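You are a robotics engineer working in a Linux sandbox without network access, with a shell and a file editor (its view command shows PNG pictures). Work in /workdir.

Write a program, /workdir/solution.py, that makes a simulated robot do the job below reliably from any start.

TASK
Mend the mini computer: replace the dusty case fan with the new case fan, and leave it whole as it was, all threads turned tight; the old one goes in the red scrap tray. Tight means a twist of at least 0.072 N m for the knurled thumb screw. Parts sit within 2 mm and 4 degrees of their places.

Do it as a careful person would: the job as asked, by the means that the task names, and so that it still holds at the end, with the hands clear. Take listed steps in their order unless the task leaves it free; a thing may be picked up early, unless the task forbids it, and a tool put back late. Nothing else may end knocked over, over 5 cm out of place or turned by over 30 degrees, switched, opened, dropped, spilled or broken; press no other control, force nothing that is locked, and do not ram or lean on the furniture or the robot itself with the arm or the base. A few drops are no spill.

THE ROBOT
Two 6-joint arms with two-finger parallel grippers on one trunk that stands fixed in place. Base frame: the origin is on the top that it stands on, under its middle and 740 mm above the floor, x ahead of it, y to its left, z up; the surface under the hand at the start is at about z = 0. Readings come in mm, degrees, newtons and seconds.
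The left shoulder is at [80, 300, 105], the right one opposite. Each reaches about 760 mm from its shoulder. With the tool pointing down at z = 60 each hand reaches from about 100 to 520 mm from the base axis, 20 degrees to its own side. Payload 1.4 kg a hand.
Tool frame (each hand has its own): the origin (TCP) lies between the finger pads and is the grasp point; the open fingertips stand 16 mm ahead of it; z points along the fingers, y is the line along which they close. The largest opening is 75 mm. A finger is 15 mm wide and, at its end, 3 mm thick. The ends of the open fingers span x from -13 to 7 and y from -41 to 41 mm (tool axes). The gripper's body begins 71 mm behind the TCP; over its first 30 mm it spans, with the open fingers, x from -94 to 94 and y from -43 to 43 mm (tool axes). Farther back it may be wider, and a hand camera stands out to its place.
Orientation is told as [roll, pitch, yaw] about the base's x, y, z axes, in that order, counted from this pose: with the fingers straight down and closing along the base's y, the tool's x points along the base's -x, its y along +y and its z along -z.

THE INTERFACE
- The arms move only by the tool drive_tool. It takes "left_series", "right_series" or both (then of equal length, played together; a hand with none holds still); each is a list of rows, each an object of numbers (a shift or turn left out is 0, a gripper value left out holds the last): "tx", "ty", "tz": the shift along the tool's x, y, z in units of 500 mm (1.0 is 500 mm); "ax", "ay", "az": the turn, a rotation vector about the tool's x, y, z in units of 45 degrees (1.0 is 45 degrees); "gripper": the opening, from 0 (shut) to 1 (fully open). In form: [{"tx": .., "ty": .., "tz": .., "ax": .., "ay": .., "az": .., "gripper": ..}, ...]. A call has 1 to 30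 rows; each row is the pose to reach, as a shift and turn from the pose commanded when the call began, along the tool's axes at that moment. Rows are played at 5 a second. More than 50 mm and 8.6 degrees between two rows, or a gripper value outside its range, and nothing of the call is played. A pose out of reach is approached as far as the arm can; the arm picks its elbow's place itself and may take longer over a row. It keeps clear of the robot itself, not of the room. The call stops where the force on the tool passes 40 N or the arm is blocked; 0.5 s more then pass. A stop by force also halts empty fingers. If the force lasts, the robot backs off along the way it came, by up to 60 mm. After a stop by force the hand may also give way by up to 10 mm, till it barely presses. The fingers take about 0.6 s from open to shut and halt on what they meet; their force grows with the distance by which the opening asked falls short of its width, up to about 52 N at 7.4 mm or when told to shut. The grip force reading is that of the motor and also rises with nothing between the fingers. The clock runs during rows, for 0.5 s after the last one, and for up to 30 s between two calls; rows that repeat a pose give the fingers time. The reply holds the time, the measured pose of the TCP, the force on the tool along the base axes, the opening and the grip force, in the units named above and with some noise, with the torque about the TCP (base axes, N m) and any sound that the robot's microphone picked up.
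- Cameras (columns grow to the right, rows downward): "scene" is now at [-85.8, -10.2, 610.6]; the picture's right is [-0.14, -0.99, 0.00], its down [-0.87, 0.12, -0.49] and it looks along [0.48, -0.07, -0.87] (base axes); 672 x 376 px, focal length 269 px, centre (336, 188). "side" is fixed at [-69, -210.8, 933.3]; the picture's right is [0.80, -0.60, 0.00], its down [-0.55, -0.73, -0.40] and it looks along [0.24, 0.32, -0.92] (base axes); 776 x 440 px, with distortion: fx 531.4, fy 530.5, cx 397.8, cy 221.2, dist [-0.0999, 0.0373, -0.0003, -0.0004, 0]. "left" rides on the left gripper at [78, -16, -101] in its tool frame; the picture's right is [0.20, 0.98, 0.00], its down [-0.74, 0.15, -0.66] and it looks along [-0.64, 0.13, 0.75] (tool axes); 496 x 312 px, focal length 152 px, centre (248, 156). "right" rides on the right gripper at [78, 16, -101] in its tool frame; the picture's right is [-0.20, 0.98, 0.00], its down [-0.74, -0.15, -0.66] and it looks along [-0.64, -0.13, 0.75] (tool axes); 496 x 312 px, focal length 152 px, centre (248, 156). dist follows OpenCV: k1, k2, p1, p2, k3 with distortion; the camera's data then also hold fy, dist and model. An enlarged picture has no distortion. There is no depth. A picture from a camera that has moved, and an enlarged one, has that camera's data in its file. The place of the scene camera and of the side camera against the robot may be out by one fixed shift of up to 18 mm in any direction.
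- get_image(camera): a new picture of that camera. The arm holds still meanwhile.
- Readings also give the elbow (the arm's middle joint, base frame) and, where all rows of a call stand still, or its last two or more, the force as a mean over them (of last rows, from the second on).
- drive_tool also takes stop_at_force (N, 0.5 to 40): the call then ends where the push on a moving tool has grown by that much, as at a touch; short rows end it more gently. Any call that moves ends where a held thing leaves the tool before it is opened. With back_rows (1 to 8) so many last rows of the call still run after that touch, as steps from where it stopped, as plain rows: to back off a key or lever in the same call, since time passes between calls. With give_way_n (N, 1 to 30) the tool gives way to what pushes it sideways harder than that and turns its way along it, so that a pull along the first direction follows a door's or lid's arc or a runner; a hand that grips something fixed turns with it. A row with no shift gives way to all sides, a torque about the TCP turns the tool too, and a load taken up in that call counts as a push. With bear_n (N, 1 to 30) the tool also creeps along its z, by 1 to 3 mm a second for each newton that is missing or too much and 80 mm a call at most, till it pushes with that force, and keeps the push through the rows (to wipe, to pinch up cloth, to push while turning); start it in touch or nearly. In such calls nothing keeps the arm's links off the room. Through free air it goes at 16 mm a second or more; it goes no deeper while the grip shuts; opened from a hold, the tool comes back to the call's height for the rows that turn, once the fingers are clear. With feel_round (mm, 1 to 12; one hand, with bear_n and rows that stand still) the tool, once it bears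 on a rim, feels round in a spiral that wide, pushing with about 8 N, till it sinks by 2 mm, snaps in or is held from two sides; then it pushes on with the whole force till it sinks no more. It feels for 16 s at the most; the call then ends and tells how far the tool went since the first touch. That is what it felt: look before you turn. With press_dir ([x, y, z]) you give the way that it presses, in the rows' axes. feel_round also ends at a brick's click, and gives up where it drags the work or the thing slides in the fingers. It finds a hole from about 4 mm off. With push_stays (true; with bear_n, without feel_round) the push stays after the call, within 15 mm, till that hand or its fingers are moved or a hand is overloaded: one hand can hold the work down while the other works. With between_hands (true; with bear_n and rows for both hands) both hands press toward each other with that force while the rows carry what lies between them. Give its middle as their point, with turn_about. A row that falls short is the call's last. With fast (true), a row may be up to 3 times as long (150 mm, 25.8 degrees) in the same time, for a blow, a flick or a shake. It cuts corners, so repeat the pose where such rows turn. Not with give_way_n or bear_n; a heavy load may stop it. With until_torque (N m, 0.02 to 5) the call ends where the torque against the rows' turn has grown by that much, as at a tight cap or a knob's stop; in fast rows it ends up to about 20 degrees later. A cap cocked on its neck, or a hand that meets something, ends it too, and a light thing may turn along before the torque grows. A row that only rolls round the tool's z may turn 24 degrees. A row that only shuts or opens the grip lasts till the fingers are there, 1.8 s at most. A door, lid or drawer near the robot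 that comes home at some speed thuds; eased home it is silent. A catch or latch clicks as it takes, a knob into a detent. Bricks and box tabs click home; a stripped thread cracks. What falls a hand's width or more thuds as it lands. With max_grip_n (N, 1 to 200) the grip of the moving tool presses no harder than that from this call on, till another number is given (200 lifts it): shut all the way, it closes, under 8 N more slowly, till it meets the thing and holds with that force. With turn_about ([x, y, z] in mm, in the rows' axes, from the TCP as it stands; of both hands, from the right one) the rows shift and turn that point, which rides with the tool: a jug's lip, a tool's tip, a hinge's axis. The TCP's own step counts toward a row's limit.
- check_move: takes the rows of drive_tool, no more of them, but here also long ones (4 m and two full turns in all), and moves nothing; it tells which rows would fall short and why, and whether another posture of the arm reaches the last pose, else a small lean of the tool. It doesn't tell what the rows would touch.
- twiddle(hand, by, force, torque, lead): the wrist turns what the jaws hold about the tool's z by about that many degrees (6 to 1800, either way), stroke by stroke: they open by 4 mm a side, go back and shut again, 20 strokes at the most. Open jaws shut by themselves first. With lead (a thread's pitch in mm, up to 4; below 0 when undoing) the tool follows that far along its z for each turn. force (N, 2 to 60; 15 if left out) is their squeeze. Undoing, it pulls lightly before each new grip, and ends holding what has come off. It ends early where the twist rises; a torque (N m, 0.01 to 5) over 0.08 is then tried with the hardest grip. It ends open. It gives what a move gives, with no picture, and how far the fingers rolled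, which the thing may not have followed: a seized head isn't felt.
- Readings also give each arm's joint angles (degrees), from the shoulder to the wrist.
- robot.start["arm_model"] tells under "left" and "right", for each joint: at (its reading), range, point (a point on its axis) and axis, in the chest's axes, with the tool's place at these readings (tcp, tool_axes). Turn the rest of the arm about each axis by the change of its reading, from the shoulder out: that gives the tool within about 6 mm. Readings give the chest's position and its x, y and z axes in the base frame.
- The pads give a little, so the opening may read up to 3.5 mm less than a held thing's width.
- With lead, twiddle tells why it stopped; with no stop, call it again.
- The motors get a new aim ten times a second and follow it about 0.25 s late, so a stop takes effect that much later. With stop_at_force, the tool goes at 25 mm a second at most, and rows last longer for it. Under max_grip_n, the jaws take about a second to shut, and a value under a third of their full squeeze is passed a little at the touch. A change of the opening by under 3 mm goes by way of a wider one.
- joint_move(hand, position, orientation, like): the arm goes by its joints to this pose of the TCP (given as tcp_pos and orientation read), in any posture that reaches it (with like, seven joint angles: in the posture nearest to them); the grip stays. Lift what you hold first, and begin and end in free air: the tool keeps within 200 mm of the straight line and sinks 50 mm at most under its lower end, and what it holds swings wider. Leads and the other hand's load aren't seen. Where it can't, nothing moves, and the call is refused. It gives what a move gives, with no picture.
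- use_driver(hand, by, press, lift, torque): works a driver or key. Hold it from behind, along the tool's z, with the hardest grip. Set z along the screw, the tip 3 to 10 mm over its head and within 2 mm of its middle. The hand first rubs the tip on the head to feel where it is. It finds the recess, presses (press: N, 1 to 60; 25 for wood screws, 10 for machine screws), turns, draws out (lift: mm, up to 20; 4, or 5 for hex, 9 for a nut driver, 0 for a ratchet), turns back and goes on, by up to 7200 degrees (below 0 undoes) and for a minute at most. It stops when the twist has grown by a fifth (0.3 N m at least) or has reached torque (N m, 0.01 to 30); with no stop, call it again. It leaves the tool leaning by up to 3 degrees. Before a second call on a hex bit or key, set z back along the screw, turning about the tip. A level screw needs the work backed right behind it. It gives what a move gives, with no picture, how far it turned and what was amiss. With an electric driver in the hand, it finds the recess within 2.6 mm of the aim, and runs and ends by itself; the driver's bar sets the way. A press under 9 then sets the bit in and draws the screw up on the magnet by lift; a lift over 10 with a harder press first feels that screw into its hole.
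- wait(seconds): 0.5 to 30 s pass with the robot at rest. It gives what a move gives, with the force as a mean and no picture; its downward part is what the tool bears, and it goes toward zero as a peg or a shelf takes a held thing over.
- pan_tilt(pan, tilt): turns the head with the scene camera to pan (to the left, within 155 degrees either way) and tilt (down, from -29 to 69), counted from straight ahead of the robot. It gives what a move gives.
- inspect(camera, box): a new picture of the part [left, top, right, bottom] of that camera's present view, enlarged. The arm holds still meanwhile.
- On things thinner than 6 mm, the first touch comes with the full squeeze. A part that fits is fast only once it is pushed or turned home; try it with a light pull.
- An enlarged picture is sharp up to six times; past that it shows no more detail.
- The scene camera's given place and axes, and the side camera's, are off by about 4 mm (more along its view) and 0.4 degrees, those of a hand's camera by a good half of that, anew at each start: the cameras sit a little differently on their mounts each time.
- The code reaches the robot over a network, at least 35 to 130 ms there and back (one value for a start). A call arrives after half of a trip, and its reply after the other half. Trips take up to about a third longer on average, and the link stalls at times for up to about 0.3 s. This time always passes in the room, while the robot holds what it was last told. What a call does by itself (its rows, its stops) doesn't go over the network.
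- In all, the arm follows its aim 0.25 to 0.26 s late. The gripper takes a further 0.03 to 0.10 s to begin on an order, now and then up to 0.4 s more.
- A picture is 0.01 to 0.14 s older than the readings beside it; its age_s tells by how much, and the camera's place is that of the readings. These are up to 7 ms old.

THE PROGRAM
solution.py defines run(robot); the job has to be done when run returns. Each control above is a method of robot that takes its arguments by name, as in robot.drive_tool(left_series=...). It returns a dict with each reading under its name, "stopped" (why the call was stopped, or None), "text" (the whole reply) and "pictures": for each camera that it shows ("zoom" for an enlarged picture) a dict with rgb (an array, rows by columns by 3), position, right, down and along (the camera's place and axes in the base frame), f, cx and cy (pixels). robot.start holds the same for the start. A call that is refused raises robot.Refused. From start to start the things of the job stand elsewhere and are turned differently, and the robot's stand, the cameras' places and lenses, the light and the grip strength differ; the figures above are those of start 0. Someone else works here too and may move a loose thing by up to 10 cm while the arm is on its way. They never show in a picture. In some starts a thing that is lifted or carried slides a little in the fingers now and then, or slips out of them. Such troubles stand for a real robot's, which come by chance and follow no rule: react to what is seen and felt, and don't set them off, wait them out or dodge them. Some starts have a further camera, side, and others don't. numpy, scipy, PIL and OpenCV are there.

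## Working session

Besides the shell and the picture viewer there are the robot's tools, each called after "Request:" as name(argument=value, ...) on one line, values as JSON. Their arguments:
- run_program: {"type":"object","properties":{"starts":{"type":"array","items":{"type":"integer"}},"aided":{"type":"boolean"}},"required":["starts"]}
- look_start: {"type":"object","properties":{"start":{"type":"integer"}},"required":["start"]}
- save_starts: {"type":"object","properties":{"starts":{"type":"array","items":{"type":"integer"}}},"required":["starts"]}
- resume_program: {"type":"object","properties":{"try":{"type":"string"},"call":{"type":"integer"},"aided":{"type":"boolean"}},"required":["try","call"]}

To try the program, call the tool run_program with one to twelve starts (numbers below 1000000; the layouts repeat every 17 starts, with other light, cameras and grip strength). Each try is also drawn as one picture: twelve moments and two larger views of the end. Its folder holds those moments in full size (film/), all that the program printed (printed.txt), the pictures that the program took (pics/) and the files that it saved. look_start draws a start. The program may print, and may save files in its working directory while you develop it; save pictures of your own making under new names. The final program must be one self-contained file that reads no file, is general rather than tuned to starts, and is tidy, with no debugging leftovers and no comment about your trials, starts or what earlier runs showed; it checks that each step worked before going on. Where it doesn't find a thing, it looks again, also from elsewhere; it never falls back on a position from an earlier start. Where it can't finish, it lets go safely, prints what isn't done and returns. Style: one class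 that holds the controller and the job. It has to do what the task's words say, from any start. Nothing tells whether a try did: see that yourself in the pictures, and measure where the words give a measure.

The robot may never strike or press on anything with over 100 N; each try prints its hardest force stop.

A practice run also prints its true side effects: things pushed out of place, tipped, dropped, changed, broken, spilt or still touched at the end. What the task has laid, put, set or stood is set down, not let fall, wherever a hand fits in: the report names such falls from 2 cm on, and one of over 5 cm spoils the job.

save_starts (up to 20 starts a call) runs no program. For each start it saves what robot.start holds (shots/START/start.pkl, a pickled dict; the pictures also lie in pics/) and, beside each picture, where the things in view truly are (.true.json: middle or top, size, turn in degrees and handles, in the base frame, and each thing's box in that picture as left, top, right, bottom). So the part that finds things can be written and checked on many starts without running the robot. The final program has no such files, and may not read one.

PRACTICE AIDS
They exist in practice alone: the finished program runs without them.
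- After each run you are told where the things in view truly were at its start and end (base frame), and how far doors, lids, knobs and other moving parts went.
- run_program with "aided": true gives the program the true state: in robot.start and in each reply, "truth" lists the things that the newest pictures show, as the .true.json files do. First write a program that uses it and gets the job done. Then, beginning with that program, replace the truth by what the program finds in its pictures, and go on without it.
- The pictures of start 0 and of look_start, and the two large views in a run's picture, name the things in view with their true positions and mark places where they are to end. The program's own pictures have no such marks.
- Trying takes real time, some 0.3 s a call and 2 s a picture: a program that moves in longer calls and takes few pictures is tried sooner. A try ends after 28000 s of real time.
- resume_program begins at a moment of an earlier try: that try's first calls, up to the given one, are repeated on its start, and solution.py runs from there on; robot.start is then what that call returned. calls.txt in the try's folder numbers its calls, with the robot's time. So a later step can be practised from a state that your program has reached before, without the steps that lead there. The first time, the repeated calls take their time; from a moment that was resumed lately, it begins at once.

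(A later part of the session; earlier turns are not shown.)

```bash
cd /workdir && sed -n 421,900p src/e_job.py; cat build.py; cat dev/log.py; cat L
```

```text
    def let_go(self, arm):
        """Ease off, open, rise, and look where the thing has come to lie."""
        item, arm.held = arm.held, None
        item.pose = self.tool(arm) @ arm.in_hand
        self.drive(arm, [raised(self.tool(arm), 0.3)])
        self.open_to(arm, item.width + 9)
        self.loosen("case", 2)
        self.glide(arm, at_height(self.tool(arm), min(self.tool(arm)[2, 3] + 50, HOVER)))

    def lower(self, arm, goal):
        """Lower the held thing, level, till it rests on what is below, and let it go."""
        self.feel(arm, raised(goal, -12) @ inv(arm.in_hand))
        if (self.tool(arm) @ arm.in_hand)[2, 3] > goal[2, 3] + 9:
            for heights in (self.heights, self.tops):
                heights[under(arm.held, 30, goal)] += 30
            raise RuntimeError(f"something is in the way under the {arm.held.name}")
        self.let_go(arm)

    def set_down(self, arm, goal):
        item = arm.held
        self.glide(arm, raised(goal, 30) @ inv(arm.in_hand))
        self.see_held(arm)
        self.lower(arm, goal)
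        self.look(arm.side, item)

    def seat_of(self, item):
        return nearest(alike(item, self.case.pose @ item.seat), item.pose)

    def misfit(self, item):
        """How far the item's corners are beside its seat, and how far above or below it."""
        corners = footprint(item, 0)
        offsets = apply(inv(self.seat_of(item)) @ item.pose, corners) - corners
        return norm(offsets[:, :2], axis=1).max(), abs(offsets[:, 2]).max()

    def seated(self, item, high=3.2):
        aside, above = self.misfit(item)
        return aside < 2.5 and above < high

    def over_seat(self, arm, height):
        return raised(self.seat_of(arm.held), height) @ inv(arm.in_hand)

    def see_both(self, arm):
        """Measure the held thing and the case, which the lid would hide."""
        self.see_held(arm)
        if arm.held is not self.lid:
            self.look(arm.side, self.case)

    def push_home(self, arm, shift):
        """Lower the held thing the last way into its seat; tells whether it got there."""
        self.feel(arm, self.over_seat(arm, -3) @ shift)
        self.loosen("case", 1)
        self.see_both(arm)
        return self.seated(arm.held, 2 + arm.held.entry / 5)

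    def insert(self, arm):
        """Line the held thing up just above its pins and lower it; where it catches, lift it and try a little aside."""
        item = arm.held
        self.see_both(arm)
        self.glide(arm, self.over_seat(arm, item.entry + 8))
        for aside in ((0, 0), (0.8, 0), (-0.8, 0), (0, 0.7), (0, -0.7), (1.4, 0), (-1.4, 0)):
            shift = frame((*aside, 0))
            for tolerance in np.arange(0.5, 1.2, 0.07):
                self.see_both(arm)
                goal = self.over_seat(arm, item.entry + 3) @ shift
                if norm(gap(self.tool(arm), goal) * (1, 1, 0.2, 0.3, 0.3, 1)) < tolerance:
                    break
                self.glide(arm, goal)
            if self.push_home(arm, shift):
                return self.let_go(arm)
            self.feel(arm, self.over_seat(arm, item.entry + 3))
        raise RuntimeError(f"the {item.name} does not go into its seat")

    def hanging_screw(self, arm):
        """Where the thumb screw should be that rides in the held lid."""
        return self.tool(arm) @ arm.in_hand @ inv(self.lid.seat) @ raised(self.screw.seat, LOOSE)

    def offset(self, camera, item, pose, hulls=()):
        """How far beside this pose a camera sees a thing at the screw's corner; not a number if it doesn't see it."""
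        view = behind(self.view(camera, hull_of(self.screw, raised(self.case.pose @ self.screw.seat, 8), 25)), hulls)
        fit = find(view, item, pose, 8, 0, 0.01, 0.01)
        return gap(pose, fit.pose)[:3] * (1 if fit.share > 0.45 else np.nan)

    def steer_screw(self, arm, aside):
        """Lower the lid bit by bit with the screw over its hole; tells whether the screw went in or was pushed up."""
        hanging = self.offset(arm.side, self.screw, self.hanging_screw(arm))
        for _ in range(20):
            screw = self.hanging_screw(arm)
            reckoned = gap(self.case.pose @ self.screw.seat, screw)[:3]
            x, y, z = reckoned + self.offset("scene", self.screw, screw) - aside
            pushed = self.offset(arm.side, self.screw, screw) - hanging
            if not (norm(pushed) < 1.5 and (z > 8 or np.hypot(x, y) < 2)):
                return False
            if z < 5:
                break
            self.nudge(arm, (-0.5 * x, -0.5 * y, -1.2))
        self.case.pose[:2, 3] += (reckoned + hanging + pushed)[:2]    # the hole is where the screw stands now
        return True

    def close_lid(self, arm):
        """Put the lid on. The screw in it has to meet its hole within a millimetre, or it would topple out."""
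        for _ in range(6):
            self.glide(arm, self.over_seat(arm, 55))
            self.see_held(arm)
            aside = self.offset("scene", self.case, self.case.pose, hulls=[hull_of(self.lid, self.lid.pose)])
            if np.isnan(aside).any():
                raise RuntimeError("the thumb screw's hole is not where it was")
            for height in (22, 15):
                self.glide(arm, self.over_seat(arm, height))
                self.see_held(arm)
            if self.steer_screw(arm, aside) and self.push_home(arm, frame()):
                return self.let_go(arm)
            self.feel(arm, self.over_seat(arm, 12))
        raise RuntimeError("the lid does not go on")

    def back_off(self):
        """Set down on a free place what a hand still holds, and take the hands up."""
        for arm in self.arms.values():
            item = arm.held
            if item:
                item.pose = self.tool(arm) @ arm.in_hand
                arm.held = item if self.pinch(arm, item, 25) else None
            if arm.held:
                self.travel(arm, self.tool(arm))
                _, grip, goal = self.plan(item, [(0, arm, inv(arm.in_hand))], self.free_places(item))
                self.travel(arm, goal @ grip)
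                self.lower(arm, goal)
            elif self.tool(arm)[2, 3] < HOVER - 4:
                self.open_to(arm, self.opening(arm) + 6)
                self.glide(arm, at_height(self.tool(arm), HOVER))

    # ------------------------------------------------------------ the steps

    def find_part(self, item):
        self.survey()
        if item.pose is None:
            item.pose = self.case.pose @ item.seat
        if item is not self.lid:
            self.locate(item)
        self.map_table(item)

    def move(self, item, places):
        arm, grip, goal = self.plan(item, self.holds(item), places)
        self.pick(arm, item, grip)
        self.travel(arm, goal @ inv(arm.in_hand))
        self.set_down(arm, goal)

    def set_aside(self, item):
        self.find_part(item)
        self.move(item, self.free_places(item))

    def in_tray(self, item):
        return norm(apply(inv(self.tray.pose), item.pose[:3, 3])) < 35 and tilt_of(item.pose) < 8

    def scrap(self, item):
        self.find_part(item)
        floor = frame((0, 0, 4))
        arm, grip, goal = self.plan(item, self.holds(item), alike(item, levelled(self.tray.pose, 0) @ floor))
        self.pick(arm, item, grip)
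        self.travel(arm, goal @ inv(arm.in_hand))
        self.look(arm.side, self.tray, (2, 5))
        self.set_down(arm, nearest(alike(item, self.tray.pose @ floor), goal))
        if not self.in_tray(item):
            raise RuntimeError(f"the {item.name} is not in the tray")

    def nearer_places(self, item):
        """Free places from which the item has less far to go and to turn into its seat."""
        seat = self.seat_of(item)
        rest = abs(gap(item.pose, seat)).sum() - 40
        return [place for place in self.free_places(item) if abs(gap(place, seat)).sum() < rest]

    def build_in(self, item):
        self.find_part(item)
        if not self.seated(item):
            if item is self.lid and self.covered():
                self.move(item, self.free_places(item))
                self.find_part(item)
            try:
                arm, grip, goal = self.plan(item, self.holds(item), alike(item, self.case.pose @ item.seat))
            except RuntimeError:
                self.move(item, self.nearer_places(item) or self.free_places(item))
                raise
            if item is self.lid:    # once held, it will hide the case from the hand's camera
                self.travel(arm, goal @ grip)
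                self.look(arm.side, self.case, (2, 5))
            self.pick(arm, item, grip)
            self.travel(arm, goal @ inv(arm.in_hand))
            if item is self.lid:
                self.close_lid(arm)
            else:
                self.insert(arm)
                self.look(arm.side, self.case)
            self.look(arm.side, item)
            if not self.seated(item):
                raise RuntimeError(f"the {item.name} does not sit in its place")
        if item is self.lid:
            self.top = self.lid

    def screw_rise(self):
        """How far the thumb screw stands above its tight place, by the scene camera."""
        self.survey()
        view = self.look("scene", self.lid)
        seat = self.case.pose @ self.screw.seat
        fit = max((refine(view, seat, self.screw.looks[0], (0.01, 1, 9, 0.01, 0.01, 0.01), (6, 5, 5), raised(seat, z))
                   for z in range(0, 12, 2)), key=lambda fit: fit.hits)
        if fit.share < FAIR:
            raise RuntimeError("the thumb screw is not in its hole")
        return fit.pose[2, 3] - seat[2, 3]

    def over_screw(self, arm, rise, roll):
        """The hand's pose on the screw's head, rolled from the middle of the wrist's range."""
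        hand = raised(self.case.pose @ self.screw.seat @ self.screw.grips[0], rise)
        return moved(hand, np.r_[0, 0, 0, self.case.pose[:3, 2] * (bearing(arm, hand[:3, 3])[1] + roll - yaw_of(hand))])

    def grip_screw(self, arm, rise, roll, force):
        here = self.tool(arm)
        if norm(gap(here, self.over_screw(arm, rise, 0))[:3]) > 10:
            self.open_to(arm, 30)
            self.travel(arm, self.over_screw(arm, rise, roll))
            self.look(arm.side, self.lid)
            self.glide(arm, self.over_screw(arm, rise + 15, roll))
            if self.feel(arm, self.over_screw(arm, rise, roll)):
                raise RuntimeError("the fingers do not get round the thumb screw")
        else:
            start = wrapped(yaw_of(here) - bearing(arm, here[:3, 3])[1])
            rolls = np.linspace(start, roll, int(abs(roll - start) / 7.5) + 2)
            self.fly(arm, [self.over_screw(arm, rise, each) for each in rolls[1:]])
        self.loosen("case", 2)
        self.look(arm.side, self.lid)
        for _ in range(2):
            if norm(gap(self.tool(arm), self.over_screw(arm, rise, roll))[:3]) > 1:
                self.glide(arm, self.over_screw(arm, rise, roll))
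        if not self.pinch(arm, self.screw, force):
            raise RuntimeError("the fingers did not get the thumb screw")

    def turn_screw(self, arm, first, last, **options):
        """Take the screw from one rise to another by half turns; each also undoes the drag of those before it."""
        sense, home = np.sign(last - first), self.over_screw(arm, 0, 0)
        for rise in np.arange(first, last, sense * PITCH / 2).clip(0):
            self.grip_screw(arm, rise, -90 * sense, 30)
            shift = np.r_[np.clip(0.4 * gap(self.over_screw(arm, 0, 0), home)[:2], -3, 3), sense * PITCH / 2]
            stopped = self.drive(arm, [frame(part * shift) @ self.over_screw(arm, rise, (180 * part - 90) * sense)
                                       for part in np.linspace(0, 1, 27)[1:]], 0, **options)
            self.open_to(arm, 27)
            if stopped:
                break

    def twist(self, arm, start):
        """Roll the hand on from this angle step by step; gives the mean twist that it meets toward the end."""
        twists = []
        for roll in start - 6 * np.arange(1, 9):
            self.drive(arm, [self.over_screw(arm, 0, roll)], 0)
            twists.append(self.now[arm.side + "_wrist_torque"][2])
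        return np.mean(twists[3:])

    def screw_arm(self):
        return min(self.arms.values(), key=lambda arm: abs(bearing(arm, self.over_screw(arm, 0, 0)[:3, 3])[0] - 280))

    def undo_screw(self):
        """Turn the screw out by its whole thread, and on till it has been seen twice at the top of it."""
        self.survey()
        rises = [0]
        for _ in range(4):
            self.turn_screw(self.screw_arm(), np.clip(rises[-1], 0, THREAD - 1), THREAD)
            rises.append(self.screw_rise())
            if min(rises[-2:]) > THREAD - 0.8:
                return
        raise RuntimeError("the thumb screw does not come up")

    def take_off_lid(self):
        if self.tried and self.top is self.lid:    # the screw may still hold it
            self.undo_screw()
        self.set_aside(self.lid)

    def tighten_screw(self):
        """Run the screw down, turn on till the fingers slip, and weigh that twist against the empty hand's."""
        rise = max(self.screw_rise(), 0)
        arm = self.screw_arm()
        self.turn_screw(arm, rise, -1.5, until_torque=0.12)
        for force in (30, 40, 50):
            self.grip_screw(arm, 0, 48, force)
            twist = self.twist(arm, 48)
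            self.open_to(arm, 27)
            twist -= self.twist(arm, 0)
            if twist > TIGHT:
                break
        else:
            raise RuntimeError("the thumb screw is not tight yet")
        if self.screw_rise() > 1.6:
            self.undo_screw()
            raise RuntimeError("the thumb screw jammed before it was down")
        print(f"The thumb screw bears {twist:.2f} N m.")

    def finish(self):
        self.survey()
        self.locate(self.old_fan)
        if not self.in_tray(self.old_fan):
            self.scrap(self.old_fan)
            self.clear_view()

    def persist(self, step, *items):
        """Try a step till it has worked, each time with empty hands; tells whether it did."""
        self.tried = []
        for _ in range(8):
            try:
                self.back_off()
                step(*items)
                return True
            except (RuntimeError, self.robot.Refused) as trouble:
                print(f"Trouble: {trouble}.")
        return False

    def give_up(self):
        """Where no free place was to be had, put what is held on whatever lies under it."""
        for arm in self.arms.values():
            if arm.held:
                self.feel(arm, at_height(self.tool(arm), 10))
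                self.let_go(arm)

    def get_ready(self):
        for arm in self.arms.values():
            self.wake(arm)
        self.survey()
        self.locate(self.new_fan)
        for arm in self.arms.values():
            self.calibrate(arm)

    def steps(self):
        return [("find the things", self.get_ready),
                ("undo the thumb screw", self.undo_screw),
                ("take off the lid", self.take_off_lid),
                *((f"take out the {item.name}", self.set_aside, item) for item in (self.bridge, self.duct)),
                ("put the dusty fan in the scrap tray", self.scrap, self.old_fan),
                *((f"fit the {item.name}", self.build_in, item) for item in (self.new_fan, self.duct, self.bridge, self.lid)),
                ("tighten the thumb screw", self.tighten_screw),
                ("look the work over", self.finish)]

    def run(self):
        steps = self.steps()
        while steps and self.persist(*steps[0][1:]):
            steps.pop(0)
        if steps and not self.persist(self.clear_view):
            self.give_up()
        print("Not done: " + "; ".join(step[0] for step in steps) + "." if steps else "Done.")


def run(robot):
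    FanSwap(robot).run()
import sys,glob,base64,pickle,zlib
from types import SimpleNamespace
# build.py final | dev [last] | resume run step [last]
src=''.join(open(f).read() for f in sorted(glob.glob('/workdir/src/[a-z]_*.py'))); a=sys.argv[1:]
if a[0]!='final':
    res=None; last=None
    if a[0]=='dev' and len(a)>1: last=int(a[1])
    if a[0]=='resume':
        b=open(f'/workdir/runs/{a[1]}/state{a[2]}.bin','rb').read(); res=(int(a[2]),base64.b64encode(b).decode()); print('call',pickle.loads(zlib.decompress(b))['calls'])
        if len(a)>3: last=int(a[3])
    src+=open('/workdir/dev/log.py').read()+f'RESUME={res!r}\nLAST={last!r}\n'
open('/workdir/solution.py','w').write(src); compile(src,'s','exec')


# ================= development wrapper (not part of the final program)
import pickle, time, os, base64, zlib, traceback
np.set_printoptions(precision=2, suppress=True, linewidth=220)
LOG = open('log.txt', 'w')
D = SimpleNamespace(calls=0, pics=0, clock=0, truth=None, depth=0, views=[], others={})
def log(*a): print(f'{D.calls:4d} {D.clock:6.0f}', ' ' * D.depth, *a, file=LOG, flush=True)
def ps(T): return f'({T[0,3]:.1f},{T[1,3]:.1f},{T[2,3]:.1f} y{yaw_of(T):.1f} t{tilt_of(T):.1f})'
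def short(a):
    if isinstance(a, np.ndarray) and a.shape == (4, 4): return ps(a)
    if isinstance(a, SimpleNamespace): return getattr(a, 'name', None) or getattr(a, 'side', None) or getattr(a, 'camera', '?')
    if isinstance(a, (list, tuple)): return '[' + ','.join(short(x) for x in a) + ']' if len(a) < 6 else f'[{len(a)}]'
    if isinstance(a, float): return f'{a:.2f}'
    return str(a)
KEYS = ('case fan', 'computer', 'thumb', 'duct', 'bridge', 'tray')
def truth():
    if D.truth: log('TRUTH', '; '.join(f"{t['name'].replace('case fan', '').split()[-1][:5]}{[int(c) for c in t['centre']]}y{t['yaw']:.0f}" + (f"t{t['tilt']}" if t['tilt'] else '') for t in D.truth if 'centre' in t and any(k in t['name'] for k in KEYS)))
class Spy:
    def __init__(s, r): s.r = r; s.start = r.start; s.Refused = r.Refused
    def __getattr__(s, n):
        def f(**k):
            r = getattr(s.r, n)(**k)
            if n != 'check_move' or COUNT_CHECKS: D.calls += 1
            D.clock = r.get('clock', D.clock); D.truth = r.pop('truth', D.truth)
            for t in D.truth or []:
                if 'centre' in t and not any(k in t['name'] for k in KEYS + ('silver', 'nickel')):
                    key = t['name'], t['name'] == 'leaflet' and round(t['centre'][1] / 700)
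                    was = D.others.setdefault(key, t['centre'])
                    if norm(np.subtract(was, t['centre'])) > 1.5: log('MOVED', t['name'], was, t['centre']); D.others[key] = t['centre']
            if n == 'check_move' and 'short' in r['text']: log('check', r['text'][:170])
            if n == 'drive_tool':
                h = 'left' if 'left_series' in k else 'right'
                ex = [l for l in r['text'].split('\n') if not l.startswith(('left_', 'right_', 'left joints allow', 'right joints allow', 'chest', 'head', 'clock'))]
                log('.', h[0], len(k[h + '_series']), {a: b for a, b in k.items() if 'series' not in a} or '', r[h + '_tcp_pos'], 'F', r[h + '_force'], 'Tz', r[h + '_wrist_torque'][2], 'o', r[h + '_opening'], ('!! ' + ' '.join(ex)) if ex else '')
            return r
        return f
COUNT_CHECKS = True
_find = find
def find(view, item, guess, *a):
    t = time.process_time(); fit = _find(view, item, guess, *a)
    log('fit', view.n, view.camera, item.name, f'r{a[0]:.0f} share {fit.share:.2f} hits {fit.hits:.0f}/{len(fit.edges)}', ps(fit.pose), 'd', gap(guess, fit.pose).round(1), f'{time.process_time()-t:.1f}s')
    D.views.append((view.n, view.pose.copy(), view.f, view.centre, np.packbits(view.hidden), item.name, guess, a, fit.pose.copy(), fit.edges.astype(np.float32)))
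    return fit
class Dev(FanSwap):
    def view(s, *a):
        v = FanSwap.view(s, *a); v.n = D.calls; cv2.imwrite(f'v{v.n:04d}.png', v.rgb[..., ::-1]); return v
    def learn(s, view, fit):
        FanSwap.learn(s, view, fit); log('learn', s.state[SLOTS[view.camera]], s.state[18:])
def traced(n):
    g = getattr(FanSwap, n)
    def f(s, *a, **k):
        if n in ENTER: log(n.upper(), *map(short, a), k or '')
        D.depth += 1
        try: r = g(s, *a, **k)
        except Exception as e:
            if not getattr(e, 'told', 0): log('RAISED', n, repr(e)); e.told = 1; truth()
            raise
        finally: D.depth -= 1
        if r is not None and n != 'feel': log(n, '->', short(r))
        if n in ('glide', 'feel'): log(n, 'HELD' if r else 'miss', gap(a[1], s.tool(a[0])).round(1))
        if n in ('grip_screw', 'twist', 'insert', 'screw_rise', 'set_aside', 'scrap', 'build_in', 'pick', 'steer_screw', 'close_lid'): truth()
        if n == 'wake': log('mount', a[0].mount[:3, 3])
        return r
    setattr(Dev, n, f)
ENTER = 'wake calibrate search pick let_go set_down lower insert close_lid nudge set_aside scrap build_in grip_screw turn_screw undo_screw tighten_screw survey'.split()
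for n in ENTER + 'plan misfit screw_rise glide feel steer_screw twist'.split():
    if hasattr(FanSwap, n): traced(n)
def dump(job):
    d = {k: v for k, v in vars(job).items() if k not in ('robot', 'lenses', 'now', 'steps', 'persist', 'tried', 'tops') and not hasattr(v, 'looks')}
    d['poses'] = {k: v.pose for k, v in vars(job).items() if hasattr(v, 'looks') and k not in ('top', 'robot')}; d['topname'] = job.top.name
    d['lens'] = {k: (v.pose, v.f, v.centre, v.hidden.shape) for k, v in job.lenses.items()}; d['calls'] = D.calls
    return zlib.compress(pickle.dumps(d))
def run(robot):
    if RESUME: robot.start = {**robot.start, 'pictures': {k: dict(rgb=np.zeros((9, 9, 3), np.uint8), position=(0, 0, 0), right=(1, 0, 0), down=(0, 1, 0), along=(0, 0, 1), f=1, cx=1, cy=1) for k in ('left', 'right', 'scene')}}
    job = Dev(Spy(robot)); first = 0
    if RESUME:
        first = RESUME[0]; d = pickle.loads(zlib.decompress(base64.b64decode(RESUME[1])))
        for k, p in d.pop('poses').items(): getattr(job, k).pose = p
        job.top = job.lid if d.pop('topname') == 'lid' else job.case; D.calls = d.pop('calls')
        job.lenses = {k: SimpleNamespace(pose=p, f=f, centre=c, hidden=np.zeros(s, np.uint8)) for k, (p, f, c, s) in d.pop('lens').items()}
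        vars(job).update(d)
    steps = job.steps(); persist = job.persist; count = [first]
    job.steps = lambda: steps[first:LAST]
    def marked(*a):
        log('STEP', count[0], steps[count[0]][0]); open(f'state{count[0]}.bin', 'wb').write(dump(job)); count[0] += 1; return persist(*a)
    job.persist = marked
    try: job.run()
    except Exception: log(traceback.format_exc()); raise
    finally: log('END'); truth(); open('views.bin', 'wb').write(zlib.compress(pickle.dumps(D.views)))
#!/bin/bash
# L run-glob [from to] : condensed log; V=1 keeps moves
d=/workdir/runs/$1; [ -d $d ] || d=$(ls -d /workdir/runs/$1* | tail -1)
awk -v a=${2:-0} -v b=${3:-99999} '($1+0>=a && $1+0<=b) || $1 !~ /^[0-9]+$/' $d/log.txt | if [ -z "$V" ]; then awk '$3!="." || /!!/'; else cat; fi | sed -E 's/ +/ /g; s/\[ /[/g; s/ \]/]/g; s/, /,/g' | cut -c1-${W:-210}
```

```bash
cd /workdir && python build.py dev && ls runs | tail -15
```

```text
030_start14
031_start14
032_start17
032_start18
032_start19
032_start20
032_start22
032_start23
032_start24
032_start25
032_start26
032_start27
032_start28
032_start33
033_start24
```

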